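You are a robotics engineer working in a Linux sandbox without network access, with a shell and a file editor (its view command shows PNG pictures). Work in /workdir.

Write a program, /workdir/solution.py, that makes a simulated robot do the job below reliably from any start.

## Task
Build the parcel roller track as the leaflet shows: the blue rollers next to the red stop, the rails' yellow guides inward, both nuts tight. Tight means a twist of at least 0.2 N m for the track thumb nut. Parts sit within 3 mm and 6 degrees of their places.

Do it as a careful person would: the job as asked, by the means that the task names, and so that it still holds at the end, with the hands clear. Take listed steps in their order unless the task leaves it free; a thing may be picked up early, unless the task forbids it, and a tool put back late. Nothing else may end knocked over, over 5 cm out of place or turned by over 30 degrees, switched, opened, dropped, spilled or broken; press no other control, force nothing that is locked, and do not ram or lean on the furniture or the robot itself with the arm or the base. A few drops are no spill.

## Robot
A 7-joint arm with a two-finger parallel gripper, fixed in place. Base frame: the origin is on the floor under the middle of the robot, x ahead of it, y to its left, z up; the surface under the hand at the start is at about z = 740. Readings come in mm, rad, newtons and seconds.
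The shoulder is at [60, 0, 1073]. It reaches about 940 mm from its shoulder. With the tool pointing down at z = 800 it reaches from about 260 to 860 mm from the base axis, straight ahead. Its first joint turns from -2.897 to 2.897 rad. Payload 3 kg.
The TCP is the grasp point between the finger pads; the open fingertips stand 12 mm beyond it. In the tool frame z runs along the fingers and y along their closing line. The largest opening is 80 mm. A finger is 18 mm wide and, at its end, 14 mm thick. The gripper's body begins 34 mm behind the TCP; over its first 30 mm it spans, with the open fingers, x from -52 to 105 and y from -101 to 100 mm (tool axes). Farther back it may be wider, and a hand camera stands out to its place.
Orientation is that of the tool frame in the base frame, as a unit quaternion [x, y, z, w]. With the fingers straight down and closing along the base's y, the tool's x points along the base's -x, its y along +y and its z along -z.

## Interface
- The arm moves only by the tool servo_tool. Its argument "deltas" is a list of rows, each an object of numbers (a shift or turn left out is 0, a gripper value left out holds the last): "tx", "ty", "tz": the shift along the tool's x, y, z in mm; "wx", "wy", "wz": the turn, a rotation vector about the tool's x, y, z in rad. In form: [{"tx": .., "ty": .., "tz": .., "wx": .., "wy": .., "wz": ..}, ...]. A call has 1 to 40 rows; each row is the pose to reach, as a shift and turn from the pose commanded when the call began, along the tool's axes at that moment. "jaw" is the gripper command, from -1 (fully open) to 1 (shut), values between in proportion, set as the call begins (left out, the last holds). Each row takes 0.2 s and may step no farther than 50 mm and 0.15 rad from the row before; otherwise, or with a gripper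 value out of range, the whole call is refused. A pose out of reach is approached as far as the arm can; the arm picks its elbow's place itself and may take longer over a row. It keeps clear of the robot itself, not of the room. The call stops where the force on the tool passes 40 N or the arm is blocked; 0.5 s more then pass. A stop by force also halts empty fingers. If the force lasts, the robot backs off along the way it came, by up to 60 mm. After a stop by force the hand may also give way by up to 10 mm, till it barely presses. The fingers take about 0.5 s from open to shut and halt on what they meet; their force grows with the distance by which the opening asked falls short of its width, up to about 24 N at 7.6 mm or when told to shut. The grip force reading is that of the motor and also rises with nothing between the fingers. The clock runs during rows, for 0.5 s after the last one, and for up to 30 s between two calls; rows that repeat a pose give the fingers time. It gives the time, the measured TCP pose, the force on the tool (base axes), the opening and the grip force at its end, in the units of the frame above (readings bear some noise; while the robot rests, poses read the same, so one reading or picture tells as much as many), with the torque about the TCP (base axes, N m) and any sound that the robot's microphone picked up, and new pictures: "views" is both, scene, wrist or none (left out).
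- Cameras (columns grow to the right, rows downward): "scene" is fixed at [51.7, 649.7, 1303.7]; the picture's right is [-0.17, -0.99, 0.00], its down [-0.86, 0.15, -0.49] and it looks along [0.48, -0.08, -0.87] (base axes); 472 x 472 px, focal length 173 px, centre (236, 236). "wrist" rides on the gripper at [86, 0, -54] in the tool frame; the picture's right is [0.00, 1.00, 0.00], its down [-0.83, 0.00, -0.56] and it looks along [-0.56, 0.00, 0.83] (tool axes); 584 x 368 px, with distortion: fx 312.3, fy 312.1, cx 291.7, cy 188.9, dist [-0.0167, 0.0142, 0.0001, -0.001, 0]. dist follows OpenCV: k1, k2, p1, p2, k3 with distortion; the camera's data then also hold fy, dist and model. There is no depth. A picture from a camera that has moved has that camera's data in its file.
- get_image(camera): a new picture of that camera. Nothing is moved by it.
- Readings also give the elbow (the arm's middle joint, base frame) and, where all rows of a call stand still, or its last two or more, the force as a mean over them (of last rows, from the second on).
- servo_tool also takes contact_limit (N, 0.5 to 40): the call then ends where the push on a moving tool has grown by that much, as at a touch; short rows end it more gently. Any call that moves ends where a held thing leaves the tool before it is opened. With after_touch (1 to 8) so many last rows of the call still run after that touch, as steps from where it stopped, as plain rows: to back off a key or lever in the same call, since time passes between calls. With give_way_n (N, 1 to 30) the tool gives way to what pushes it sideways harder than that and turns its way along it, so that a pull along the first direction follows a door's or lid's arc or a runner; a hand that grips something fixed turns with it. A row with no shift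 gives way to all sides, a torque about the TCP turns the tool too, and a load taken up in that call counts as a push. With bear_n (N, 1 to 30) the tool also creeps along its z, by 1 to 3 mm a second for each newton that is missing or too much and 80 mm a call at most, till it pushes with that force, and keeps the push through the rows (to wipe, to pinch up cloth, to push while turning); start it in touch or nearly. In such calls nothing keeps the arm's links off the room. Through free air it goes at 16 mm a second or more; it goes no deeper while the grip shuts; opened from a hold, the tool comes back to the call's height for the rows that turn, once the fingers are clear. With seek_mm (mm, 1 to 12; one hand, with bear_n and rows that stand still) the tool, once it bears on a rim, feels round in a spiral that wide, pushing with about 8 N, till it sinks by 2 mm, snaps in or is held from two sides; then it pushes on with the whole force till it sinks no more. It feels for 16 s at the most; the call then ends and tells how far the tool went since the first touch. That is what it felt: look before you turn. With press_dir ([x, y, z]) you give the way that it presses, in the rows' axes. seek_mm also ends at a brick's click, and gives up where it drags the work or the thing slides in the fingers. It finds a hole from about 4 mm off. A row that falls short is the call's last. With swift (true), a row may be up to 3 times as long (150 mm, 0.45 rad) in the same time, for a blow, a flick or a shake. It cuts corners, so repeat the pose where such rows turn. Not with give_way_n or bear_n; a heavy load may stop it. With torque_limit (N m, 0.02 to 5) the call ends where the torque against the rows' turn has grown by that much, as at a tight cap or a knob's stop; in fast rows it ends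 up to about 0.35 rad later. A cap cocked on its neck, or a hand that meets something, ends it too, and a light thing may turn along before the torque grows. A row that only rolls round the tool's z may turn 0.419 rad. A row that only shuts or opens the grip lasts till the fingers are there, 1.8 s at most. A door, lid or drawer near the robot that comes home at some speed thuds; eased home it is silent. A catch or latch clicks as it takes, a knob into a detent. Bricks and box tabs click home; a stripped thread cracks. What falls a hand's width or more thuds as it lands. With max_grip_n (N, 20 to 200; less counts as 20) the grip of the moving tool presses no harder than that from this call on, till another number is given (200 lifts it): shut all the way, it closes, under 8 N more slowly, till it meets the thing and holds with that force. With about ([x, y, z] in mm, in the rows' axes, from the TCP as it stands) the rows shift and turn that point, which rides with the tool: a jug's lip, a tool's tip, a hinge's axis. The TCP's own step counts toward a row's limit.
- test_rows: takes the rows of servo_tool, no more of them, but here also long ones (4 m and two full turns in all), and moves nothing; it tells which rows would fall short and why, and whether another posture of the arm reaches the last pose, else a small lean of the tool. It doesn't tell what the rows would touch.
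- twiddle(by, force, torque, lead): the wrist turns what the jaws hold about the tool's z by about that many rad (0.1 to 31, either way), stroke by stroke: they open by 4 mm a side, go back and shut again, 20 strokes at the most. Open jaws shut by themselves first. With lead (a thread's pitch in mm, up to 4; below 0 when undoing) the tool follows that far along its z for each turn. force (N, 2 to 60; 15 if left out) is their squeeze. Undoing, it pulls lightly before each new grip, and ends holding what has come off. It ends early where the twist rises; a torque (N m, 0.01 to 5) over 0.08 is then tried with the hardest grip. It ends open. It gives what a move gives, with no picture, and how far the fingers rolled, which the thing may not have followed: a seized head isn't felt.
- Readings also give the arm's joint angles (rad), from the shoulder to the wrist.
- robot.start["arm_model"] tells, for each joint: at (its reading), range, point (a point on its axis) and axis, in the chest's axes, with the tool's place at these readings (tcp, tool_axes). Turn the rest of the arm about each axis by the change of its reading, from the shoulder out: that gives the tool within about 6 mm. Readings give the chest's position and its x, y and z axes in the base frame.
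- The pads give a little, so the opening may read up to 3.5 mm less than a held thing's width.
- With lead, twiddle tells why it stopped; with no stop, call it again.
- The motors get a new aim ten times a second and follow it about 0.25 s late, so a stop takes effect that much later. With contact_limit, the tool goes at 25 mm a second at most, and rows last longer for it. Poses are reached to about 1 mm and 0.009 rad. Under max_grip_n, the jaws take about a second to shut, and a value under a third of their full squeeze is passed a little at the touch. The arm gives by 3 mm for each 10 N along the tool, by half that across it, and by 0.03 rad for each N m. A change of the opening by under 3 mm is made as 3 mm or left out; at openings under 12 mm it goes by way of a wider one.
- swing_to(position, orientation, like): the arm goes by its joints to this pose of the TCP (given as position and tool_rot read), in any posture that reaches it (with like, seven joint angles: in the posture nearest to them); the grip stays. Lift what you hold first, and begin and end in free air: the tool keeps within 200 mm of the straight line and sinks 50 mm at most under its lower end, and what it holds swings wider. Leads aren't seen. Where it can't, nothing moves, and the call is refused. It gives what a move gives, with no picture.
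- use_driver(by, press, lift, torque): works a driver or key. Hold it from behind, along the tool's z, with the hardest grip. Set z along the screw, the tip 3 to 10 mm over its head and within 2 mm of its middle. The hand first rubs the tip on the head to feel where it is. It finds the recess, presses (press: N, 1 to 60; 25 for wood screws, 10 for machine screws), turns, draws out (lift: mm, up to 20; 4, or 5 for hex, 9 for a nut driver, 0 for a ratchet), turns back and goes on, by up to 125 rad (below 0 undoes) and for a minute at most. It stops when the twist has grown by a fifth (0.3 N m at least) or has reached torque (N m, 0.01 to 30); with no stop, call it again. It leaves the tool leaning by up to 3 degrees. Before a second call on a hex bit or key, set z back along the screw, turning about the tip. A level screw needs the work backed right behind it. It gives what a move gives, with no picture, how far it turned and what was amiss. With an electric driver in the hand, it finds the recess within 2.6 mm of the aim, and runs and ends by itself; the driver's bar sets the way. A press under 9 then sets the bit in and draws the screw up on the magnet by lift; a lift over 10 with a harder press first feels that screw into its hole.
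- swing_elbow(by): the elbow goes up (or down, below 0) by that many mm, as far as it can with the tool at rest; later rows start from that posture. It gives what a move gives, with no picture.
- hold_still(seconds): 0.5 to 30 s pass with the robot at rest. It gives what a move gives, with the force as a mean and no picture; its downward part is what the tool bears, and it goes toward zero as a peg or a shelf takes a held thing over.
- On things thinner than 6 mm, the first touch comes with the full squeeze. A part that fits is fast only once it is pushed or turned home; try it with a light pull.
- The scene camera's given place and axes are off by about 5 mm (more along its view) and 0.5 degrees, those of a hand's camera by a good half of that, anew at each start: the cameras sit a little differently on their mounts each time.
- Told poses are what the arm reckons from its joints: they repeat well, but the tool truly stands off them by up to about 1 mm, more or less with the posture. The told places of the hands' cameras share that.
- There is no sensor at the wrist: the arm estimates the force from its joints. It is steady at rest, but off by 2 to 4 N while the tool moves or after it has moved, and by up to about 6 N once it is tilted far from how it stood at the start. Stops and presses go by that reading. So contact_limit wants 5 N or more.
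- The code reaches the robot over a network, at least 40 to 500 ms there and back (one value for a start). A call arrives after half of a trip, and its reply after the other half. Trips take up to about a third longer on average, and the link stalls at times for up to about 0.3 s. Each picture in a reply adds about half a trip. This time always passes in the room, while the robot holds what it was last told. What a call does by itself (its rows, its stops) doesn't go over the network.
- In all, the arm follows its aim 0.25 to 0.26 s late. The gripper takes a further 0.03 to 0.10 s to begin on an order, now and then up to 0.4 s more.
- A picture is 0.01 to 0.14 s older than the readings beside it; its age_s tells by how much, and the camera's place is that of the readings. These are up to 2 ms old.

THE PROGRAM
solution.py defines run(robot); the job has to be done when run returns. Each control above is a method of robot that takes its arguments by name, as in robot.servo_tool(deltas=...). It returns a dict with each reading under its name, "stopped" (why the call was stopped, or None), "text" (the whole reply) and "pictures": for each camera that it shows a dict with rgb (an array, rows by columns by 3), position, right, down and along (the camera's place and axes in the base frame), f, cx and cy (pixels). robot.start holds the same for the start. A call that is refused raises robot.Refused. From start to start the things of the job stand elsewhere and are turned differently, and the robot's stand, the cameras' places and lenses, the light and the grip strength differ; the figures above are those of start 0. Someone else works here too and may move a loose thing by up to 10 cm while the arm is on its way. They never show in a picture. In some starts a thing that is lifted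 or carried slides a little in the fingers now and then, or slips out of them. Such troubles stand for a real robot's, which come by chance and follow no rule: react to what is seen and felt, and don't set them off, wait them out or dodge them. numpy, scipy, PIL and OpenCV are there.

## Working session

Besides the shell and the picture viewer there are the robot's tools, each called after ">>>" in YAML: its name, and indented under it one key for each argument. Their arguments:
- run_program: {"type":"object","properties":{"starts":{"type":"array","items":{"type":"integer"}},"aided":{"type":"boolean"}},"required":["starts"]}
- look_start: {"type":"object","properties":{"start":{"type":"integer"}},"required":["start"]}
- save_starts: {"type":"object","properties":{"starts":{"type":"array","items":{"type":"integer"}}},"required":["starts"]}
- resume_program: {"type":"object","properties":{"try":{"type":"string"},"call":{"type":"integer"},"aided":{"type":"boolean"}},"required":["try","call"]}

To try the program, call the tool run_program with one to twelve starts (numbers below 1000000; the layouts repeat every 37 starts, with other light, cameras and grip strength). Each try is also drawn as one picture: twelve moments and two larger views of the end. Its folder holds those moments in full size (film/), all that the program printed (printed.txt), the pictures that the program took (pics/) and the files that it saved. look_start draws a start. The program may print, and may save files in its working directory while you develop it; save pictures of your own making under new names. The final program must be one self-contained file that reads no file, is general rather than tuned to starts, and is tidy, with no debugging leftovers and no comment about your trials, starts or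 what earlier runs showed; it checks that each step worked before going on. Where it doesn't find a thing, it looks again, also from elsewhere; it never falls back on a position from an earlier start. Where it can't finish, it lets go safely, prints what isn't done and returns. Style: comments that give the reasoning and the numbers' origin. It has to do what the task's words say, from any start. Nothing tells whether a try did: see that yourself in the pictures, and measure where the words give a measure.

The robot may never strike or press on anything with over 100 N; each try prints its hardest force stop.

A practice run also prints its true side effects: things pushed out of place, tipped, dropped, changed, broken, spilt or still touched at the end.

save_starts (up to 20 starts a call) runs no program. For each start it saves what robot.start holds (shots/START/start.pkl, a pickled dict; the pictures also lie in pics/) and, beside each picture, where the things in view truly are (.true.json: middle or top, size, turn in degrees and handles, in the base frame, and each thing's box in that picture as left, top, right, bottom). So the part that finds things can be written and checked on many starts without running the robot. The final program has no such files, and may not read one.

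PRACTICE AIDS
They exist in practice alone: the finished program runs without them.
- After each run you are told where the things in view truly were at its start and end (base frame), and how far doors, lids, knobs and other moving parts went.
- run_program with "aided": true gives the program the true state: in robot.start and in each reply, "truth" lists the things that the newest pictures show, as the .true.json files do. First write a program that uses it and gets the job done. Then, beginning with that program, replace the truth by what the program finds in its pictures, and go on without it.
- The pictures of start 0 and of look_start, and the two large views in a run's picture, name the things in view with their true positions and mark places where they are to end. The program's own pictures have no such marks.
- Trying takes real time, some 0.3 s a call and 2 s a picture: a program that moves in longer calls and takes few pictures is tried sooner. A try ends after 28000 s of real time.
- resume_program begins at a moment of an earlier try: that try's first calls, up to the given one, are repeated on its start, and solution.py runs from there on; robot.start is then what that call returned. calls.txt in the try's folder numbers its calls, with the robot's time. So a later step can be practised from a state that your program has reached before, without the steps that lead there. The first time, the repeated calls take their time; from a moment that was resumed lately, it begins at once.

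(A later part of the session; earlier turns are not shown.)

```bash
cd /workdir && cat src/s3_vision.py src/s4_search.py
```

```text
# ---------------------------------------------------------------- pictures

ANY = (-9, 9)
COLOURS = {                               # ranges of View.tones, about twice as wide as the parts' own
    "green": [(-0.35, 0.25), (-9, -0.25), ANY, ANY],
    "cream": [(0.04, 0.25), (-0.12, 0.12), (-1.1, 9), ANY],
    "paper": [(0.025, 0.15), (-0.05, 0.12), (-0.8, 9), ANY],
    "steel": [(-0.2, 0.15), (-0.2, 0.15), ANY, (0.04, 9)],
    "blue": [(-9, -0.45), (-9, 0), ANY, ANY],
    "red": [(0.2, 1.0), (0.65, 9), ANY, ANY],
    "yellow": [(0.5, 9), (0.05, 0.45), ANY, ANY],
    "black": [(-0.25, 0.15), (-0.2, 0.15), (-9, -0.65), ANY],
    "table": [(-0.06, 0.04), (-0.1, 0.06), (-1.0, 0.35), ANY],
}


def tool_pose(reply):
    return pose_of(reply["position"], Rotation.from_quat(reply["tool_rot"]).as_matrix())


def told_mount(reply):
    """The hand camera's pose in the tool frame, as the robot tells it."""
    picture = reply["pictures"]["wrist"]
    axes = Rotation.from_matrix(np.array([picture["right"], picture["down"], picture["along"]]).T)
    return inverse(tool_pose(reply)) @ pose_of(picture["position"], axes.as_matrix())


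class View:
    """One picture of the hand camera, with the camera's pose and the bodies known to be in the way."""

    def __init__(self, reply, mount, tint=None):
        picture = reply["pictures"]["wrist"]
        self.rgb = np.asarray(picture["rgb"], np.float32)
        self.tool = tool_pose(reply)
        self.pose = self.tool @ mount     # from the tool's pose, so that the arm's own error cancels
        self.focal = np.array([picture["f"], picture.get("fy", picture["f"])])
        self.centre = np.array([picture["cx"], picture["cy"]])
        self.lens = np.array(picture.get("dist", np.zeros(5)), float)
        self.fingers = finger_shape(reply["width"], margin=1.0)
        self.tint = tint                  # the table's warmth and redness, once they are known
        self.maps = {}
        self.screens = []                 # (shape, pose) of other bodies that may hide things

    @property
    def eye(self):
        return self.pose[:3, 3]

    def project(self, points):
        """Pixels of points in the base frame; what is behind the camera lands far outside."""
        seen = (points - self.eye) @ self.pose[:3, :3]
        depth = np.maximum(seen[..., 2], 1e-3)
        x, y = np.clip(seen[..., 0] / depth, -2, 2), np.clip(seen[..., 1] / depth, -2, 2)
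        k1, k2, p1, p2, k3 = self.lens
        r2 = x * x + y * y
        gain = 1 + r2 * (k1 + r2 * (k2 + r2 * k3))
        bent = np.stack([x * gain + 2 * p1 * x * y + p2 * (r2 + 2 * x * x),
                         y * gain + 2 * p2 * x * y + p1 * (r2 + 2 * y * y)], axis=-1)
        return bent * self.focal + self.centre

    def rays(self, pixels):
        matrix = np.array([[self.focal[0], 0, self.centre[0]], [0, self.focal[1], self.centre[1]], [0, 0, 1]])
        flat = cv2.undistortPoints(np.asarray(pixels, float).reshape(-1, 1, 2), matrix, self.lens).reshape(-1, 2)
        return np.c_[flat, np.ones(len(flat))] @ self.pose[:3, :3].T

    def land(self, pixels, height):
        """Where the pixels' rays meet the level plane at this height."""
        rays = self.rays(pixels)
        return self.eye + rays * ((height - self.eye[2]) / np.minimum(rays[:, 2], -1e-3))[:, None]

    def inside(self, pixels, border=4):
        rows, columns = self.rgb.shape[:2]
        return ((pixels > border) & (pixels < np.array([columns, rows]) - 1 - border)).all(-1)

    def whole(self, pixels):
        """The columns and the rows of the picture's pixels nearest to those given."""
        rows, columns = self.rgb.shape[:2]
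        return np.moveaxis(np.clip(np.rint(pixels), 0, [columns - 1, rows - 1]).astype(int), -1, 0)

    def read(self, image, pixels):
        column, row = self.whole(pixels)
        return image[row, column]

    def shows(self, points):
        """Which points are in the picture and behind neither the fingers nor a known body."""
        shown = self.inside(self.project(points))
        for shape, pose in [(self.fingers, self.tool)] + self.screens:
            back = inverse(pose)
            shown &= ~shape.hides(apply(back, points), apply(back, self.eye))
        return shown

    def outline(self, shape, pose):
        """A shape's edge points that show (own coordinates), their pixels and the edges' normals there."""
        points, tangents = shape.outline(apply(inverse(pose), self.eye))
        if pose is not self.tool:         # the pads are not behind the fingers
            shown = self.shows(apply(pose, points))
            points, tangents = points[shown], tangents[shown]
        pixels = self.project(apply(pose, points))
        along = unit(self.project(apply(pose, points + 0.2 * tangents)) - pixels)
        return points, pixels, np.c_[-along[:, 1], along[:, 0]]

    @cached_property
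    def channels(self):
        """Brightness and two colour differences. The cream blocks differ from the grey table
        by only 8 % in blue, but colour has little grain, so that difference counts double."""
        red, green, blue = np.moveaxis(self.rgb, 2, 0)
        return np.dstack([(red + green + blue) / 3, red + green - 2 * blue, (red - green) / 2])

    @cached_property
    def grain(self):
        """The usual slope of the channels per pixel: most of a picture is plain, so this is its noise."""
        slopes = gaussian_filter1d(cv2.blur(self.channels, (1, 3)), 0.6, axis=1, order=1)
        return float(np.percentile(np.linalg.norm(slopes, axis=2), 45))

    def least_slope(self, brightness):
        """What counts as an edge: well over the grain, and steeper than a soft shadow's 1 % per pixel."""
        return 2 * self.grain + 0.012 * brightness

    @cached_property
    def tones(self):
        """Warmth, redness and brightness as logarithms, counted from the table's, and local contrast."""
        red, green, blue = np.moveaxis(np.log(cv2.GaussianBlur(self.rgb, (0, 0), 1.0) + 4), 2, 0)
        tones = np.dstack([(red + green) / 2 - blue, red - green, (red + green + blue) / 3])
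        if self.tint is not None:
            table = (np.abs(tones[..., :2] - self.tint) < 0.025).all(2)
            tones -= np.median(tones[table], axis=0) if table.mean() > 0.03 else (*self.tint, np.log(140))
        bright = tones[..., 2]
        contrast = np.sqrt(np.abs(cv2.blur(bright ** 2, (11, 11)) - cv2.blur(bright, (11, 11)) ** 2))
        return np.dstack([tones, contrast])

    def coloured(self, colour):
        if colour not in self.maps:
            low, high = np.array(COLOURS[colour]).T
            self.maps[colour] = ((self.tones > low) & (self.tones < high)).all(2)
        return self.maps[colour]

    def silhouette(self, shape, pose):
        mask = np.zeros(self.rgb.shape[:2], np.uint8)
        for corners in shape.hulls:
            pixels = self.project(apply(pose, corners))
            cv2.fillConvexPoly(mask, cv2.convexHull(np.rint(pixels).astype(np.int32)), 1)
        return mask

    @cached_property
    def open(self):
        """The pixels that the fingers leave free."""
        return cv2.dilate(self.silhouette(self.fingers, self.tool), np.ones((5, 5))) == 0

    @cached_property
    def ridges(self):
        """For eight directions of the normal, how clearly each pixel is such an edge (0 to 1)."""
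        smooth = cv2.GaussianBlur(self.channels, (0, 0), 0.8)
        dx, dy = (cv2.Sobel(smooth, cv2.CV_32F, *order, scale=1 / 8) for order in ((1, 0), (0, 1)))
        angle = 0.5 * np.arctan2(2 * (dx * dy).sum(2), (dx * dx - dy * dy).sum(2))
        slope = np.sqrt((dx * dx + dy * dy).sum(2))
        grid = np.dstack(np.meshgrid(*map(np.arange, slope.shape[::-1]))).astype(np.float32)
        across = np.dstack([np.cos(angle), np.sin(angle)])
        crest = np.all([slope >= cv2.remap(slope, grid + k * across, None, cv2.INTER_LINEAR) for k in (-1, 1)], 0)
        strength = crest * np.clip(slope / self.least_slope(smooth[..., 0]) - 0.6, 0, 1)
        return [strength * np.maximum(np.cos(2 * (angle - k * np.pi / 8)), 0) ** 2 for k in range(8)]

    def edge_map(self, radius):
        """The ridges spread over so many pixels, weakening with distance; 0.4 where nothing can be seen."""
        if radius not in self.maps:
            spread = [np.mean([cv2.dilate(ridge.astype(np.float32), np.ones((2 * r + 1, 2 * r + 1)))
                               for r in (radius - 1, radius)], axis=0) for ridge in self.ridges]
            self.maps[radius] = np.where(self.open, np.array(spread), 0.4)
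            self.maps[radius][:, [0, -1]] = self.maps[radius][:, :, [0, -1]] = 0.4
        return self.maps[radius]

    def edges_near(self, pixels, normals, reach):
        """For each pixel, how far along its normal the clearest edge within reach lies (nan: none)."""
        steps = np.arange(-np.ceil(2 * reach) - 5, np.ceil(2 * reach) + 6) / 2
        along = np.c_[normals[:, 1], -normals[:, 0]]
        spots = (pixels[:, None, None] + steps[None, :, None, None] * normals[:, None, None]
                 + np.arange(-1, 2)[None, None, :, None] * along[:, None, None])
        spots = spots.reshape(len(pixels), -1, 2).astype(np.float32)
        strip = cv2.remap(self.channels, spots, None, cv2.INTER_CUBIC, borderMode=cv2.BORDER_REPLICATE)
        profile = strip.reshape(len(pixels), len(steps), 3, 3).mean(2)
        slope = 2 * np.linalg.norm(gaussian_filter1d(profile, 1.2, axis=1, order=1, mode="nearest"), axis=2)
        before, here, after = slope[:, 4:-6], slope[:, 5:-5], slope[:, 6:-4]
        steps = steps[5:-5]
        floor = self.least_slope(profile[:, :, 0].mean(1, keepdims=True))
        peaks = np.where((here >= before) & (here > after) & (here > floor), np.sqrt(here), 0)
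        best = (peaks * np.exp(-0.5 * (steps / reach) ** 2)).argmax(1)
        pick = np.arange(len(pixels)), best
        bend = np.minimum(before[pick] - 2 * here[pick] + after[pick], -1e-6)
        offsets = steps[best] + 0.25 * (before[pick] - after[pick]) / bend
        return np.where(peaks[pick] > 0, offsets, np.nan)

    def match(self, shape, pose, reach):
        """Pairs a shape's edge points with edges in the picture: points, edge pixels, normals."""
        points, pixels, normals = self.outline(shape, pose)
        if len(points) == 0:
            return points, pixels, normals
        offsets = self.edges_near(pixels, normals, reach)
        found = np.isfinite(offsets)
        return points[found], (pixels + offsets[:, None] * normals)[found], normals[found]

    def support(self, shape, pose, within=0.8):
        """The share of a shape's shown edge points that lie within so many pixels of an edge, and their number.
        Points of a rare direction count more, or two long parallel lines would pass for a roller."""
        _, pixels, normals = self.outline(shape, pose)
        if len(pixels) == 0:
            return 0.0, 0
        alike = (np.abs(normals @ normals.T) > np.cos(20 * DEG)).sum(1)
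        met = np.abs(self.edges_near(pixels, normals, within / 0.8)) < within
        return float(np.average(met, weights=alike ** -0.6)), len(pixels)


def misfit(view, pairs, pose):
    """How far, in pixels, each paired point lies from its edge."""
    points, pixels, normals = pairs
    return ((view.project(apply(pose, points)) - pixels) * normals).sum(1)


def solve(residuals, x, spread, reach):
    """One robust least-squares step from x, each unknown drawn lightly to zero on the scale of its
    spread. Pairs that miss by over half the reach count ever less."""
    now = residuals(x)
    slopes = np.array([residuals(x + 1e-3 * nudge) - now for nudge in np.diag(spread)]).T / 1e-3
    step, pull = np.zeros(len(x)), 0.1 * np.eye(len(x))
    for _ in range(8):
        weighted = slopes.T / (1 + ((now + slopes @ step) / (reach / 2)) ** 2)
        step = -np.linalg.solve(weighted @ slopes + pull, weighted @ now + pull @ (x / spread))
    return x + step * spread


def fit(views, shape, guess, spread, pivot, axes=np.eye(3), reaches=(4, 3, 2, 1.5, 1, 1)):
    """Moves a shape until its edges lie on the pictures'. spread tells for three shifts along the axes
    and three turns about a point of the shape how far off the guess may be; zero holds that one fixed."""
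    spread = np.array(spread, float)
    free = spread > 0

    def moved(x):
        twist = np.zeros(6)
        twist[free] = x
        return nudged(guess @ pose_of(pivot), twist, axes) @ pose_of(-pivot)

    x = np.zeros(free.sum())
    for reach in reaches:
        pairs = [view.match(shape, moved(x), reach) for view in views]
        x = solve(lambda x: np.concatenate([misfit(*each, moved(x)) for each in zip(views, pairs)]),
                  x, spread[free], reach)
    return moved(x)


# ---------------------------------------------------------------- finding parts

class Part:
    def __init__(self, kind, pose, score=1.0):
        self.kind, self.shape, self.pose = kind, kind.shape, pose
        self.score = score                # how well the pictures bore this pose out
        self.misses = []                  # grips with which it could not be taken

    @property
    def middle(self):
        return apply(self.pose, self.kind.middle)

    @property
    def core(self):
        return apply(self.pose, self.kind.core)

    @property
    def skin(self):
        return apply(self.pose, self.shape.skin)

    @property
    def bottom(self):
        return apply(self.pose, self.shape.corners)[:, 2].min()

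    def distance(self, points):
        return self.shape.distance(apply(inverse(self.pose), np.atleast_2d(points)))


def edge_scores(view, kind, axes, middles, slack):
    """For a part turned this way at each of many places: how much of its outline has an edge close by."""
    scores = np.zeros(len(middles))
    tiles = np.rint(middles[:, :2] / 80) @ (1, 1000)          # within a tile the same edges show
    for tile in np.unique(tiles):
        places = middles[tiles == tile]
        sample = places.mean(0)
        points, tangents = kind.shape.outline(apply(inverse(kind.pose(sample, axes)), view.eye))
        points, tangents = (each[::1 + len(each) // 120] @ axes.T for each in (points - kind.middle, tangents))
        along = view.project(sample + points + tangents) - view.project(sample + points)
        bins = np.rint(np.arctan2(along[:, 0], -along[:, 1]) / (np.pi / 8)).astype(int) % 8
        edges = view.edge_map(int(np.ceil(slack * view.focal[0] / norm(sample - view.eye))))
        column, row = view.whole(view.project(places[:, None] + points))
        scores[tiles == tile] = edges[bins, row, column].mean(1)
    return scores


def standing_guesses(view, kind, near, within):
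    """Rough poses in which a part, standing as it is laid out, has its colour and its edges where the picture has."""
    colour = view.coloured(kind.colour) & view.open
    pixels = np.argwhere(colour[::2, ::2])[:, ::-1] * 2
    if len(pixels) == 0:
        return []
    spots = view.land(pixels, TABLE + kind.raised + kind.height(kind.stance))
    # A part that spans under 18 px can't be told from others.
    keep = np.linalg.norm(spots - view.eye, axis=1) < min(kind.radius * view.focal[0] / 9, 900)
    if near is not None:
        keep &= np.linalg.norm((spots - near)[:, :2], axis=1) < within
    spots = spots[keep][np.unique(np.rint(spots[keep, :2] / (1.4 * kind.slack)), axis=0, return_index=True)[1]]
    likely = np.where(view.open, colour, 0.6)
    likely[[0, -1]] = likely[:, [0, -1]] = 0.6
    found = []
    for yaw in np.arange(0, kind.period + 1e-6, 2 * kind.slack / kind.radius):
        axes = turn(Z * yaw) @ kind.stance
        share = view.read(likely, view.project(spots[:, None] + (kind.core - kind.middle) @ axes.T)).mean(1)
        middles = spots[share > 0.76]
        scores = edge_scores(view, kind, axes, middles, kind.slack)
        found += [Part(kind, kind.pose(middle, axes), score) for middle, score in zip(middles, scores) if score > 0.4]
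    return found


def unexplained(view, kind, bodies):
    """The pixels of a kind's colour that no known body accounts for. A leaflet's paper is much like cream."""
    colour = np.uint8(view.coloured(kind.colour) & view.open)
    for body in bodies:
        if body.kind in (kind, LEAFLET):
            colour[cv2.dilate(view.silhouette(body.shape, body.pose), np.ones((7, 7))) > 0] = 0
    if kind is STEEL:                     # its colour is also that of any edge on the table
        return colour > 0
    _, patches, sizes, _ = cv2.connectedComponentsWithStats(colour)
    largest = (2.5 * kind.radius * view.focal[0] / (view.eye[2] - TABLE - 50)) ** 2
    return (patches > 0) & (sizes[:, cv2.CC_STAT_AREA] < largest)[patches]


def carved(views, kind, bodies, grid, reach, doubt):
    """Where on a grid a part's middle may be: two pictures show its colour there. And where the rest of
    it may be, up to so many cells from there: no picture, or with doubt one at most, shows another colour."""
    pixels = [view.project(grid) for view in views]
    coloured = np.array([view.read(view.coloured(kind.colour), at) & view.inside(at) for view, at in zip(views, pixels)])
    fresh = np.array([view.read(unexplained(view, kind, bodies), at) for view, at in zip(views, pixels)])
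    middles = (coloured.sum(0) > 1) & ((coloured & fresh).sum(0) > 1 - doubt)
    close = maximum_filter(middles, 2 * reach + 1)
    against, witnesses = np.zeros((2, *close.shape), int)
    for view, at, has_colour in zip(views, pixels, coloured):
        shown = view.shows(grid[close])
        generous = cv2.dilate(np.uint8(view.coloured(kind.colour)), np.ones((7, 7)))
        against[close] += shown & (view.read(generous, at[close]) == 0)
        witnesses[close] += shown & has_colour[close]
    possible = close & (against <= doubt)
    return middles & possible & (witnesses > 1), possible


def fallen_guesses(views, kind, bodies, near, doubt):
    """Rough poses of a part that may lie any way up and on top of others, from pictures of several sides."""
    slack, span = max(kind.slack, 2), kind.radius + 100
    cell = 1.4 * slack
    border = int(kind.radius / cell) + 2
    grid = np.moveaxis(np.mgrid[-span:span:cell, -span:span:cell, cell / 2:100:cell], 0, -1) + (*near[:2], TABLE)
    starts, possible = (np.pad(each, border) for each in carved(views, kind, bodies, grid, border, doubt))
    size, strides = possible.shape, possible.strides
    starts, possible = np.flatnonzero(starts), possible.ravel()
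    fallen_guesses.n = len(starts)  #D

    def holding(cells, offsets):
        """Those of the cells round which all the offsets may be inside the part."""
        for step in np.rint(offsets / cell).astype(int) @ strides:
            cells = cells[possible[cells + step]]
        return cells

    def stepped(reach):
        """Angles all round, right angles among them, so fine that points this far out miss by the slack at most."""
        return all_round(4 * max(1, round(np.pi * reach / slack / 4)))

    core = kind.core - kind.middle
    spine = np.unique(np.outer(core @ kind.axis, kind.axis), axis=0)
    girth = np.linalg.norm(np.cross(kind.shape.corners - kind.middle, kind.axis), axis=1).max()
    along_x = np.array([np.roll(kind.axis, k) for k in range(3)])     # takes the part's axis to x
    found = []
    for rise in wrapped(stepped(kind.radius)):
        if not -np.pi / 2 * (kind.period != np.pi) - 1e-6 < rise < np.pi / 2 + 1e-6:
            continue                      # what looks the same from both ends need only point upward
        for yaw in stepped(kind.radius * np.cos(rise)):
            aimed = turn(Z * yaw) @ turn(-Y * rise)
            on_spine = holding(starts, spine @ (aimed @ along_x).T)
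            for spin in (stepped(girth) if kind.shape.boxes else [0]) if len(on_spine) else []:
                axes = aimed @ turn(X * spin) @ along_x
                cells = np.unravel_index(holding(on_spine, core @ axes.T), size)
                middles = grid[tuple(np.array(cells) - border)]
                middles = middles[middles[:, 2] > TABLE + kind.height(axes) - 1.5 * slack]
                if len(middles):
                    scores = np.mean([edge_scores(view, kind, axes, middles, slack) for view in views], axis=0)
                    found += [Part(kind, kind.pose(middles[k], axes), scores[k]) for k in np.argsort(-scores)[:3]]
    return found


def sheen(view, roller):
    """Steel has the table's colour, but its brightness runs in streaks along the tube: this
    is the share of the brightness' variance that lies across it."""
    across = unit(np.cross(roller.pose[:3, 2], view.eye - roller.middle))
    offsets = np.mgrid[-10:11:2, -42:43:6].transpose(1, 2, 0)
    points = roller.middle + offsets @ np.array([across, roller.pose[:3, 2]])
    shown = view.shows(points.reshape(-1, 3)).reshape(points.shape[:2]).all(0)
    if shown.sum() < 5:
        return 0.0
    bright = view.read(view.tones[..., 2], view.project(points[:, shown]))
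    return float(bright.mean(1).var() / (bright.var() + 0.003))


def likeness(view, part, new=True):
    """How well the picture bears out a part at this pose, from 0 to 1: its edges are there, and
    its colour fills its silhouette without going on around it. None if too little of it would show."""
    # A roller's thin black caps and shiny axle blur its edges.
    support, shown = view.support(part.shape, part.pose, 1.4 if part.kind in ROLLERS else 0.8)
    shown /= max(1, len(part.shape.outline(apply(inverse(part.pose), view.eye))[0]))
    core = part.core[view.shows(part.core)]
    if shown < 0.4 or len(core) == 0:
        return None
    colour = view.coloured(part.kind.colour)
    fill = view.read(colour, view.project(core)).mean()
    body = view.silhouette(part.shape, part.pose)
    ring = (cv2.dilate(body, np.ones((11, 11))) > cv2.dilate(body, np.ones((5, 5)))) & view.open
    spill = colour[ring].mean() if ring.any() else 0.0
    if part.kind is STEEL:
        fill, spill = fill * sheen(view, part) if new else 1.0, 0.0
    elif not new:                         # a face in the shade may take on the frame's green
        fill += 0.35
    part.info = getattr(part, "info", []) + [(round(support, 2), round(fill, 2), round(spill, 2), round(shown, 2))]  #D
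    return support * min(1.0, fill / 0.8) * min(1.0, 1.2 - spill) * min(1.0, 0.5 + 0.6 * shown)


def refined(views, part, slack, new=True):
    """The part fitted to the pictures, from a pose within about slack of the true one.
    One picture alone doesn't tell height or tilt, so then these stay as they are."""
    kind, tilt = part.kind, slack / part.kind.radius
    if len(views) == 1:
        spread = (slack, slack, 0, 0, 0, tilt)
    else:
        spread = (slack, slack, slack, tilt, tilt, tilt)
    reach = slack * views[0].focal[0] / norm(part.middle - views[0].eye)
    reaches = [max(1.0, reach * share) for share in (1.3, 1, 0.7, 0.5, 0.3, 0.2)]
    better = Part(kind, fit(views, kind.shape, part.pose, spread, kind.middle, reaches=reaches))
    scores = [score for score in (likeness(view, better, new) for view in views) if score is not None]
    better.score = np.mean(scores) if 2 * len(scores) > len(views) else 0.0
    return better


def plausibility(part, bodies):
    """0 for a part that would be sunk in the table or a known body, 1 for one that rests
    on them; one that doesn't may still lie on something unknown."""
    skin = part.skin
    gaps = np.min([skin[:, 2] - TABLE] + [body.distance(skin) for body in bodies
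                                          if norm(body.middle - part.middle) < body.kind.radius + part.kind.radius], axis=0)
    return 0.0 if np.mean(gaps < -1.5) > 0.02 else 1.0 if gaps.min() < 2.5 else 0.85


def fitted(views, rough):
    """Fits the likeliest of the rough guesses, passing over those close to one already tried."""
    if not rough:
        return []
    kind = rough[0].kind
    rough = sorted(rough, key=lambda part: -part.score)
    marks = np.array([apply(part.pose, [kind.middle, kind.core[0], kind.shape.corners[-1]]) for part in rough])
    waiting, tried = np.ones(len(rough), bool), []
    while waiting.any() and len(tried) < 40:
        k = waiting.argmax()
        tried.append(refined(views, rough[k], kind.slack + len(views) // 2))
        waiting &= np.linalg.norm(marks - marks[k], axis=2).max(1) > 3 * kind.slack
        if tried[-1].score > 0.8 and len(views) == 1:
            waiting &= tried[-1].distance(marks[:, 0]) > 3
    return tried


def distinct(ranked, enough):
    """Those that score enough and don't overlap one ranked before them."""
    found = []
    for part in ranked:
        if part.score > enough and all(other.distance(part.core).min() > 2 for other in found):
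            found.append(part)
    return found


def polished(views, part, new=True):
    """Edges that run close together catch each other's points, so the fit is
    begun anew from all round, and with the part laid flat on its nearest face."""
    kind, up = part.kind, part.pose[2, :3]
    face = np.where(np.abs(up) == np.abs(up).max(), np.sign(up), 0)
    if not kind.shape.boxes and face[2] == 0:
        face = unit(up * (1, 1, 0))
    flat = part.pose[:3, :3] @ turn(np.cross(face, up)) if len(views) > 1 else part.pose[:3, :3]
    starts = [kind.pose(part.middle + side * kind.slack * way, axes)
              for way, axes in zip((X, Y, Z)[:1 + len(views)], (part.pose[:3, :3], flat, flat)) for side in (-1, 1)]
    return max([part] + [refined(views, Part(kind, start), 1.5, new) for start in starts], key=lambda each: each.score)


def search(view, kind, near=None, within=0, enough=0.68):
    """The parts of a kind that the picture shows standing as they are laid out, the surest first."""
    tried = fitted([view], standing_guesses(view, kind, near, within))
    return distinct(sorted(tried, key=lambda part: -part.score), enough)


def search_fallen(views, kind, bodies, near, doubt):
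    """Those that pictures from several sides show round a place, in any pose."""
    def ranked(parts):
        """Of two poses that both fit, the one that accounts for more edges is right: the other hides some."""
        for part in parts:
            part.score *= plausibility(part, bodies)
        return sorted(parts, key=lambda part: -part.score * np.sqrt(
            sum(len(view.outline(part.shape, part.pose)[0]) for view in views)))

    tried = ranked(fitted(views, fallen_guesses(views, kind, bodies, near, doubt)))
    best = [refined(views, part, 1) for part in tried[:4] + distinct(tried, 0.45)[1:4] if part.score > 0.4]
    search_fallen.tried = tried = ranked([polished(views, part) for part in best])
    return distinct(tried, 0.6)


def calibration(views, told, guess):
    """The camera's mount and the frame's pose that fit pictures taken with open fingers."""
    def unknowns(x):
        mount = nudged(told, x[:6])
        for view in views:
            view.pose = view.tool @ mount
        return mount, nudged(guess, np.r_[x[6:9], 0, 0, x[9]])

    def residuals(x):
        _, pose = unknowns(x)
        return np.concatenate([misfit(view, each, pose) for view, each in zip(views, on_frame)]
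                              + [misfit(view, each, view.tool) for view, each in zip(views, on_pads)])

    x, pads = np.zeros(10), pad_shape()
    for reach in (10, 8, 6, 5, 4, 3, 3, 5, 4, 3, 2, 2, 1.5, 1, 1):
        _, pose = unknowns(x)
        on_frame = [view.match(FRAME.shape, pose, reach) for view in views]
        on_pads = [view.match(pads, view.tool, reach) for view in views] if x.any() and reach < 6 else []
        x = solve(residuals, x, np.array([3, 3, 3, 0.01, 0.01, 0.01, 5, 5, 0.1, 0.03]), reach)
    return unknowns(x)
```

```bash
cd /workdir && cat src/s7_table.py; cat dev/mk.py dev/devlog.py dev/rates.py dev/force.py dev/ev.py dev/lib.py dev/brief.sh
```

```text
# ---------------------------------------------------------------- what is where

CELL = 5.0                                # of the maps of the table
GRID = np.dstack([*np.mgrid[-1000:1000:CELL, -1000:1000:CELL], np.full((400, 400), TABLE)])


def cells(points):
    return tuple(np.clip(np.rint(points[:, :2] / CELL).astype(int) + 200, 0, 399).T)


def room(tool, opening, obstacles):
    """The least gap between the hand at this pose and the table or an obstacle."""
    hand = hand_shape(round(opening))
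    gap = apply(tool, hand.corners)[:, 2].min() - TABLE
    return gap if gap < 0 else min(gap, hand.gap(apply(inverse(tool), obstacles)))


class Bench:
    """Keeps track of the things on the table, and takes the hand about between them."""

    def __init__(self, arm, seats):
        self.arm, self.seats = arm, seats
        self.mount = told_mount(arm.robot.start)
        self.tint = None
        self.frame = self.leaflet = None
        self.loose = []
        self.held = None                  # the part in the fingers ...
        self.hold = None                  # ... and its pose in the tool frame
        self.bare = np.zeros(GRID.shape[:2], bool)        # where the table has been seen with nothing on it
        self.tabletop = np.zeros_like(self.bare)          # between the kit's parts there surely is table

    def bodies(self, but=()):
        seated = [seat for seat in self.seats if seat.part]
        for seat in seated:
            seat.part.pose = self.frame.pose @ shifted(seat.pose, Z * seat.thread)
        if self.held:
            self.held.pose = self.arm.pose @ self.hold
        known = [self.frame, self.leaflet, self.held] + [seat.part for seat in seated] + self.loose
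        return [part for part in known if part and part not in but]

    def missing(self):
        """The kinds of which fewer parts are known than seats are empty."""
        known = Counter(part.kind for part in self.loose + [self.held] if part)
        return list(Counter(seat.kind for seat in self.seats if not seat.part) - known)

    def obstacles(self, *but):
        """Points all over the known bodies."""
        points = np.vstack([np.empty((0, 3))] + [body.skin for body in self.bodies(but=(*but, self.held))])
        return points[points[:, 2] > TABLE + 1]

    def relief(self, *but):
        """A map of how high they reach."""
        heights, points = np.full(GRID.shape[:2], TABLE), self.obstacles(*but)
        np.maximum.at(heights, cells(points), points[:, 2])
        return heights

    def free_spots(self, part):
        """A few places on the bare table near a part, and the map of how much room there is round each place."""
        free = self.bare & self.tabletop & (self.relief(part) == TABLE)
        free[cells(part.skin)] |= part.bottom < TABLE + 2
        space = CELL * cv2.distanceTransform(np.uint8(free), cv2.DIST_L2, 5)
        reach = np.linalg.norm((GRID - self.arm.shoulder)[..., :2], axis=2)
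        merit = np.minimum(space, 100) - 0.06 * np.linalg.norm(GRID - part.middle, axis=2)
        merit[np.abs(reach - 570) > 170] = -np.inf
        spots = []
        for _ in range(6):
            spots.append(GRID.reshape(-1, 3)[merit.argmax()])
            merit[np.linalg.norm(GRID - spots[-1], axis=2) < 40] = -np.inf
        return spots, space

    # ---- moving

    def travel(self, *goals, **options):
        """Through the goals, 8 mm clear of all that is on the way, but no higher: a part that slips
        out then doesn't bounce far. Things that aren't of the kit, like the scanner, are under 30 tall."""
        arm = self.arm
        load = hand_shape(round(max(arm.width, options.get("opening", 0)))).skin
        if self.held:
            load = np.vstack([load, apply(self.hold, self.held.shape.skin)])
        unseen = 62 if STOP in self.missing() else 30
        tops = cv2.dilate(np.maximum(self.relief(), TABLE + unseen), np.ones((5, 5))) + 8
        way = [arm.pose] + arm.through(goals, 25)
        loads = (apply(pose, load) for pose in way)
        heights = [pose[2, 3] + max(0, (tops[cells(each)] - each[:, 2]).max()) for pose, each in zip(way, loads)]
        # Without dips; up a row early and down a row late, because the arm cuts corners.
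        heights = np.minimum(np.maximum.accumulate(heights), np.maximum.accumulate(heights[::-1])[::-1])
        way = [shifted(pose, Z * (height - pose[2, 3])) for pose, height in zip(way, maximum_filter(heights, 3))]
        arm.move(way[0], *way, way[-1], goals[-1], stride=30, **options)

    # ---- looking

    def view(self):
        return View(self.arm.reply, self.mount, self.tint)

    def screened(self, view, *but):
        view.screens = [(body.shape, body.pose) for body in self.bodies(but)]
        return view

    def view_from(self, tool):
        jaws = {} if self.held else {"opening": 80}
        try:
            self.travel(tool, picture=True, **jaws)
        except Slipped:
            raise
        except Trouble:                   # a picture from a little short of there does as well
            self.arm.go(self.arm.pose, picture=True, **jaws)
        return self.view()

    def look(self, target, distance, aside=0.0, pitch=0.0):
        """A picture centred on a place, from the robot's side of it or so far round to the left."""
        arm, obstacles = self.arm, self.obstacles()
        axes = facing(arm.bearing(target) + aside * DEG, pitch * DEG)
        camera = axes @ self.mount[:3, :]
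        tool = pose_of(target - camera[:, 2] * distance - camera[:, 3], axes)
        for _ in range(10):
            reach = norm((tool[:3, 3] - arm.shoulder)[:2])
            if arm.strain(tool) < 6 and room(shifted(tool, -Z * 10), 80, obstacles) > 10 and reach > 290:
                break
            tool = shifted(tool, level(arm.bearing(target)) * (30 if reach < 400 else -30))
        return self.view_from(tool)

    def find_frame(self):
        """Sweeps the table from high up, to both sides of where the hand starts."""
        start = self.arm.bearing(self.arm.pose[:3, 3])
        for aside, radius in [(a, 430) for a in (0, 35, 70, -35, -70)] + [(a, 340) for a in (-52, -17, 17, 52, 90)]:
            yaw = start + aside * DEG
            tool = pose_of(self.arm.shoulder * (1, 1, 0) + level(yaw) * radius + Z * (TABLE + 290), facing(yaw, 8 * DEG))
            for frame in search(self.view_from(tool), FRAME, enough=0.35)[:1]:
                note("frame?", frame.middle, frame.score, frame.info)  #D
                if self.calibrate(frame):
                    return
        raise GiveUp("the frame is nowhere to be seen")

    def calibrate(self, frame):
        """The camera sits up to 7 mm off its told place. Pictures of the frame from four sides agree
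        only with the true mount, and the pads in them show where the TCP is; all is solved together."""
        views = [self.look(frame.middle, 260, aside, pitch) for aside, pitch in ((-60, 0), (0, -12), (65, 0), (130, -8))]
        mount, pose = calibration(views, self.mount, frame.pose)
        poses = [pose, pose @ pose_of(axes=turn(Z * np.pi))]      # only the socket tells its ends apart
        supports = [np.mean([view.support(frame.shape, each)[0] for view in views]) for each in poses]
        note("calibrated", mount[:3, 3], supports, pose[:3, 3], heading(pose[:3, 0]) / DEG)  #D
        if max(supports) < 0.6:
            return False
        pose = poses[np.argmax(supports)]
        self.mount, self.frame = mount, Part(FRAME, pose)
        # Most of what lies round the frame is bare table: that gives the colour that all others are counted from.
        ring = apply(pose, level(all_round(300)) * (200, 140, 0))
        tones = [view.read(view.tones, view.project(ring[self.screened(view).shows(ring)])) for view in views]
        self.tint = np.median(np.vstack(tones), axis=0)[:2]
        return True

    def find_frame_again(self):
        """For a frame that has been pushed or moved; it is taken not to have been turned round."""
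        frame = self.frame
        views = [self.look(frame.middle, 280, aside, -8) for aside in (-30, 40)]
        before = frame.pose

        def support_from(guess):
            frame.pose = min((guess @ twin for twin in twins(FRAME)), key=lambda pose: turn_between(pose, before))
            for reaches in ((8, 6, 4), (3, 2, 1, 1)):         # the parts in it move with it, and hide other edges
                screened = [self.screened(view, frame) for view in views]
                frame.pose = fit(screened, frame.shape, frame.pose, (5, 5, 0, 0, 0, 0.04), FRAME.middle, reaches=reaches)
            support = np.mean([view.support(frame.shape, frame.pose)[0] for view in views])
            note("  frame again", support, (inverse(before) @ frame.pose)[:3, 3], turn_between(before, frame.pose) / DEG)  #D
            return support

        guesses = (each.pose for view in views for each in search(view, FRAME, apply(before, FRAME.middle), 200, 0.2)[:2])
        if support_from(before) < 0.55 and not any(support_from(guess) > 0.55 for guess in guesses):
            frame.pose = before

    def find_leaflet(self):
        """It stands close behind the frame, so the hand has to know of it."""
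        for aside in (5, 20, -10):
            yaw = self.arm.bearing(self.frame.middle) + aside * DEG
            view = self.view_from(pose_of(self.frame.middle - level(yaw) * 220 + Z * 280, facing(yaw, 25 * DEG)))
            found = search(self.screened(view), LEAFLET, self.frame.middle, 450, enough=0.5)
            note("leaflet", [(apply(inverse(self.frame.pose), p.pose[:3, 3]), p.score) for p in found[:2]])  #D
            if found:
                self.leaflet = min(found, key=lambda board: norm(board.middle - self.frame.middle))
                return

    def review(self, view):
        """Brings the map of the bare table and the loose parts up to date with a picture.
        Forgets the parts that are plainly not where they were, and returns them."""
        pixels = view.project(GRID)
        plain = cv2.erode(np.uint8(view.coloured("table") & view.open), np.ones((5, 5))) > 0
        self.bare |= view.read(plain, pixels) & view.inside(pixels) & (np.linalg.norm(GRID - view.eye, axis=2) < 500)
        gone = []
        for part in list(self.loose):
            in_sight = self.screened(view, part).shows(part.core).mean()
            away = norm(part.middle - view.eye)
            if in_sight < 0.4 or away > 420:
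                continue
            again = refined([view], part, 1.5, new=False)
            if again.score < 0.7:
                again = polished([view], again, new=False)
            if again.score > 0.6:         # of two sightings the nearer counts more
                if again.score * 300 / away > part.score or norm(again.middle - part.middle) > 1.5 and again.score > 0.75:
                    part.pose, part.score = again.pose, again.score * 300 / away
            elif in_sight > 0.9 and again.score < 0.45:
                gone.append(part)
                self.loose.remove(part)
                note("  gone", part.kind.name, self.local(part.middle), again.score, getattr(again, "info", None))  #D
        return gone

    def local(self, points):
        return apply(inverse(self.frame.pose), points)

    def admit(self, part, view):
        """Takes note of a newly found part, if it is within reach and in no known body's place."""
        if (norm((part.middle - self.arm.shoulder)[:2]) < 950
                and all(body.distance(part.core).min() > 0.5 for body in self.bodies())):
            note("  new", part.kind.name, self.local(part.middle), "up", part.pose[2, :3], part.score, part.info)  #D
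            part.score *= 300 / norm(part.middle - view.eye)
            self.loose.append(part)

    def scan(self, view, kinds, near=None, within=0):
        """Searches a picture for parts of these kinds that stand as they were laid out."""
        for kind in kinds:
            self.screened(view, *(part for part in self.loose if part.kind is kind))
            for part in search(view, kind, near, within):
                self.admit(part, view)

    def spots(self):
        """Places to search: rings round the frame, as far as the arm can work."""
        places = [apply(self.frame.pose, level(angle * DEG) * radius)
                  for radius in (270, 440) for angle in (20, -30, -90, -160, 160, 70)]
        return [place for place in places if 330 < norm((place - self.arm.shoulder)[:2]) < 900]

    def survey(self):
        """Looks over the table, from up to three sides, until all parts of the kit are found."""
        for aside, place in product((0, 60, -60), self.spots()):
            if not self.missing():
                break
            view = self.look(place, 310, aside, -8)
            self.review(view)
            self.scan(view, self.missing())
        things = np.vstack([apply(body.pose, body.shape.corners) for body in self.loose + [self.frame]])
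        outline = cv2.convexHull(np.array(cells(things), np.int32)[::-1].T.copy())
        self.tabletop |= cv2.dilate(cv2.fillConvexPoly(np.zeros(GRID.shape[:2]), outline, 1), np.ones((9, 9))) > 0
        note("survey", Counter(p.kind.name for p in self.loose))  #D

    def hunt(self, kind, place):
        """Finds a part that has fallen or been moved: at the place where it was lost, round it, or
        anywhere on the table. Whatever it has knocked away there is searched for with it."""
        wanted, place = {kind}, np.r_[place[:2], TABLE + 20]
        ring = [place + aside for aside in level(all_round(6) + self.arm.bearing(place)) * 150]
        for attempt, spot in enumerate([place, place] + ring + self.spots()):
            if not wanted & set(self.missing()):
                return
            if not 300 < norm((spot - self.arm.shoulder)[:2]) < 920:
                continue
            distance = max(180, 130 + kind.radius) + (50 if attempt else 0)
            views = [self.look(spot, distance, aside, -8) for aside in ((-50, 50, 160) if attempt == 1 else (-95, 0, 110))]
            wanted |= {part.kind for view in views for part in self.review(view)}
            for each in wanted & set(self.missing()):
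                views = [self.screened(view) for view in views]
                note("  hunt", each.name, attempt, self.local(spot), round(time.process_time()))  #D
                for part in search_fallen(views, each, self.bodies(), spot, doubt=attempt == 1):
                    if each in self.missing():
                        self.admit(part, views[1])


import sys,glob,pickle
src=''.join(open(f).read() for f in sorted(glob.glob('/workdir/src/s*.py')))
for f in sys.argv[1:]:
    src+='\n'+open(f).read()
if 'MOUNTS' in src: src+='\nMOUNTS=%r\n'%pickle.dumps({k:v.tolist() for k,v in pickle.load(open('/workdir/tmp/mounts.pkl','rb')).items()})
src=src.replace('pickle.loads(MOUNTS)[0]','np.array(pickle.loads(MOUNTS)[0])')
open('/workdir/solution.py','w').write(src.rstrip()+'\n')
import time, pickle
def _fmt(x):
    if isinstance(x,np.ndarray): return '['+' '.join(f'{v:.2f}' for v in x.ravel())+']'
    if isinstance(x,(float,np.floating)): return f'{x:.2f}'
    if isinstance(x,(list,tuple)): return '('+' '.join(map(_fmt,x))+')'
    return str(x)
_log=open('log.txt','w')
def note(*a): print(*map(_fmt,a),file=_log,flush=True)
_view=Bench.view; _n=[0]
def _saving(self):
    r=dict(self.arm.reply); _n[0]+=1
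    pickle.dump(dict(reply=r,mount=self.mount,tint=self.tint,bodies=[(b.kind.name,b.pose) for b in self.bodies()]),open(f'p{_n[0]:03d}.pkl','wb'))
    _log.write(f'[p{_n[0]}]')
    return _view(self)
Bench.view=_saving
SEED=0; TIGHTEN=False
RATES={"block":0.35,"steel roller":0.45,"blue roller":0.5,"stop":1,"rail":0.6,"nut":0.7}
# forced drops (development only)
_rng=[None]; _plan={}
_run=run; _travel=Bench.travel; _fill=Fitter.fill
def _ftravel(self,*goals,**o):
    arm=self.arm; part=self.held
    if part and _plan.get('armed') and (goals[-1]-arm.pose)[:3,3].dot((goals[-1]-arm.pose)[:3,3])>40**2:
        _plan['armed']=False; rng=_rng[0]; move=arm.move
        def cut(*way,**oo):
            arm.move=move
            k=int(len(way)*rng.uniform(0.05,1.0)**0.8); k=min(k,len(way)-2)
            move(*way[:k+1],stride=30)
            p=arm.pose; tilt=rng.normal(0,(5 if part.kind is RAIL else 9)*DEG,3)*(1,1,0.3)
            move(nudged(p,np.r_[0,0,rng.uniform(0,10)+(25 if part.kind is RAIL else 8 if part.kind in ROLLERS else 0)*norm(tilt)/0.15,tilt]))
            w=arm.width
            arm.reply=arm.robot.servo_tool(deltas=arm.rows([arm.pose]*2),jaw=float(1-min(80,w+14)/40))
            arm.gripping=0.0
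            note("  FORCED",part.kind.name)
            raise Slipped("forced")
        arm.move=cut
    return _travel(self,*goals,**o)
Bench.travel=_ftravel
def _ffill(self,seat):
    _plan['armed']=_rng[0].random()<RATES[seat.kind.name]
    try: _fill(self,seat)
    except GiveUp as e:
        note("  GAVEUP",e); print("GAVEUP",seat.name,e)
        if self.bench.held or seat.kind is not BLOCK: raise
Fitter.fill=_ffill
def _ftighten(self,seat): seat.tight=True
if not TIGHTEN: Fitter.tighten=_ftighten
_hunt=Bench.hunt
def _fhunt(self,kind,place):
    _hunt(self,kind,place)
    for p in self.loose:
        if p.kind is STOP and abs(p.pose[2,2])<0.5 and not _plan.get('shots'):
            _plan['shots']=True
            for a in (-90,-30,30,90,150): self.look(p.middle,125,a,8)
            note("  stop closeups")
Bench.hunt=_fhunt
_print=print
def print(*a,**k):
    if k or not any(w in str(a[0]) for w in ("forced","no longer")): _print(*a,**k)
def run(robot):
    _rng[0]=np.random.default_rng(int(abs(robot.start["pictures"]["wrist"]["rgb"].astype(int).sum()))+SEED)
    _run(robot)
# compact events of a log: ev.py RUN [filter-regex on seat name] [max events per seat]
import re,sys,glob
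for f in sorted(glob.glob(f'/workdir/runs/{sys.argv[1]}*/log.txt')) or [sys.argv[1]]:
    print('==',f.split('/')[-2]); seat=None; ev=[]; pic=0; lim=int(sys.argv[3]) if len(sys.argv)>3 else 12
    def flush():
        if seat and any(e[0]!='P' for e in ev) or len(ev)>1:
            if len(sys.argv)<3 or re.search(sys.argv[2],seat): print(seat+':',' '.join(ev[:lim]),f'..+{len(ev)-lim}' if len(ev)>lim else '')
    def iv(s): return ','.join(str(round(float(x))) for x in s.split())
    for l in open(f):
        m=re.findall(r'\[p(\d+)\]',l); pic=m[-1] if m else pic; l=re.sub(r'\[p\d+\]','',l).rstrip()
        if m:=re.match(r'((block|steel|blue|red|far|near).*?) [\d.]+ \d+$',l): flush(); seat=m[1].replace(' in the','').replace(' wall','').replace(' at',''); ev=[]
        elif not seat: pass
        elif m:=re.match(r'  DROP .*\[(.*)\]',l): ev.append(f'DROP({iv(m[1])})')
        elif m:=re.match(r'  new (\w+).*?\[(.*?)\] up \[(.*?)\] ([\d.]+)',l): ev.append(f'p{pic}:{m[1]}({iv(m[2])})^'+','.join(f'{float(x):.1f}'.replace('-0.0','0').replace('.0','').replace('0.','.') for x in m[3].split())+f'@{m[4][1:]}')
        elif m:=re.match(r'  plan cost ([\d.]+) \[(.*?)\] -> \[(.*?)\] width (\d+) leans \((.*?)\)',l): ev.append(f'P{float(m[1]):.0f}w{m[4]}L{m[5].replace(" ","/")}' + (f'>{iv(m[3])}' if float(m[3].split()[2])<19 or float(m[3].split()[2])>47 or abs(float(m[3].split()[0]))>131 else ''))
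        elif m:=re.match(r'  hunt .* (\d+) \[',l):
            if int(m[1]) in (1,2,8): ev.append('h'+m[1])
        elif m:=re.match(r'  gone (\w+)',l): ev.append(f'p{pic}:gone-'+m[1])
        elif m:=re.match(r'  TROUBLE (.*)',l): ev.append('T:'+m[1].split()[-1])
        elif 'GAVEUP' in l: ev.insert(0,'**GAVEUP**')
        elif 'fall short' in l: ev.append('x')
        elif 'frame again' in l: ev.append('FA')
    flush()
import pickle,glob,os,sys
from scipy.optimize import least_squares
_src=''.join(open(f).read() for f in sorted(glob.glob('/workdir/src/s*.py')))
exec(compile(_src,'solution','exec'))
def overlay(v,items,sc=2,crop=None):
    im=cv2.resize(v.rgb[:,:,::-1].astype('u1'),None,fx=sc,fy=sc,interpolation=cv2.INTER_CUBIC)
    for sh,po in items:
        _,px,n=v.outline(sh,po)
        if not len(px): continue
        off=v.edges_near(px,n,1.0)
        for u,o in zip((px+0.5)*sc-0.5,off):
            cv2.circle(im,(int(round(u[0])),int(round(u[1]))),1 if sc>2 else 0,(0,255,0) if abs(o)<0.8 else (255,0,255),-1)
    if crop is not None:
        c=((v.project(np.array(crop[0],float))+0.5)*sc).astype(int); h=crop[1]
        im=cv2.copyMakeBorder(im,h,h,h,h,0); c=np.clip(c,0,[im.shape[1]-2*h,im.shape[0]-2*h]); im=im[c[1]:c[1]+2*h,c[0]:c[0]+2*h]
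    return im
def grid(ims,cols,out='/workdir/tmp/m.png'):
    ims=list(ims)
    while len(ims)%cols: ims.append(np.zeros_like(ims[0]))
    cv2.imwrite(out,np.vstack([np.hstack(ims[i:i+cols]) for i in range(0,len(ims),cols)]))
KINDS={k.name:k for k in (FRAME,BLOCK,STEEL,BLUE,STOP,RAIL,NUT,LEAFLET)}
def load(run,n):
    d=pickle.load(open(glob.glob(f'/workdir/runs/{run}*/p{n:03d}.pkl')[0],'rb'))
    v=View(d['reply'],d['mount'],d['tint']); v.bodies=[Part(KINDS[k],p) for k,p in d['bodies']]; v.reply=d['reply']
    return v
import time
def note(*a): pass
def f2(x): return np.array2string(np.array(x,float),precision=2,suppress_small=True,max_line_width=200).replace('\n','')
def hunt(run,ns,kind,near=None,top=6,show=True,doubt=0):
    vs=[load(run,n) for n in ns]; bodies=vs[-1].bodies; fr=bodies[0]
    for v in vs: v.screens=[(b.shape,b.pose) for b in bodies]
    if near is None: near=vs[1].land(vs[1].centre[None],TABLE+20)[0]
    t=time.time(); f=search_fallen(vs,kind,bodies,near,doubt); print(fallen_guesses.n,'starts',round(time.time()-t,1),'s')
    for p in f+[None]+sorted(search_fallen.tried,key=lambda p:-p.score)[:top]:
        print('--' if p is None else ' '.join([f2(apply(inverse(fr.pose),p.middle)),'up',f2(p.pose[2,:3]),f2([p.score]),f2(np.array(getattr(p,'info',[[0]]))[:,0]),str([len(v.outline(p.shape,p.pose)[0]) for v in vs])]))
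    if show:
        p=(f+sorted(search_fallen.tried,key=lambda p:-p.score)+[None])[0]
        sc=4 if kind.radius<30 else 2 if kind.radius<80 else 1.2
        grid([overlay(v,[(p.shape,p.pose)] if p else [],sc,(p.middle if p else near,200)) for v in vs],len(vs))
    return vs,f
#!/bin/bash
# the unusual lines of a log
grep -v "^  frame\|press\|  down\|shut None\|in hand\|hover\|off seat\|inspect\|^  plan cost [0-3]\." $1 | sed 's/\[p[0-9]*\]\(\[p[0-9]*\]\)*\(\[p[0-9]*\]\)/\2/' | awk '/^survey|\]survey/{f=1} f' | grep -v "^[a-z].* [0-9.]* [0-9]*$" | cut -c1-${2:-190}
```

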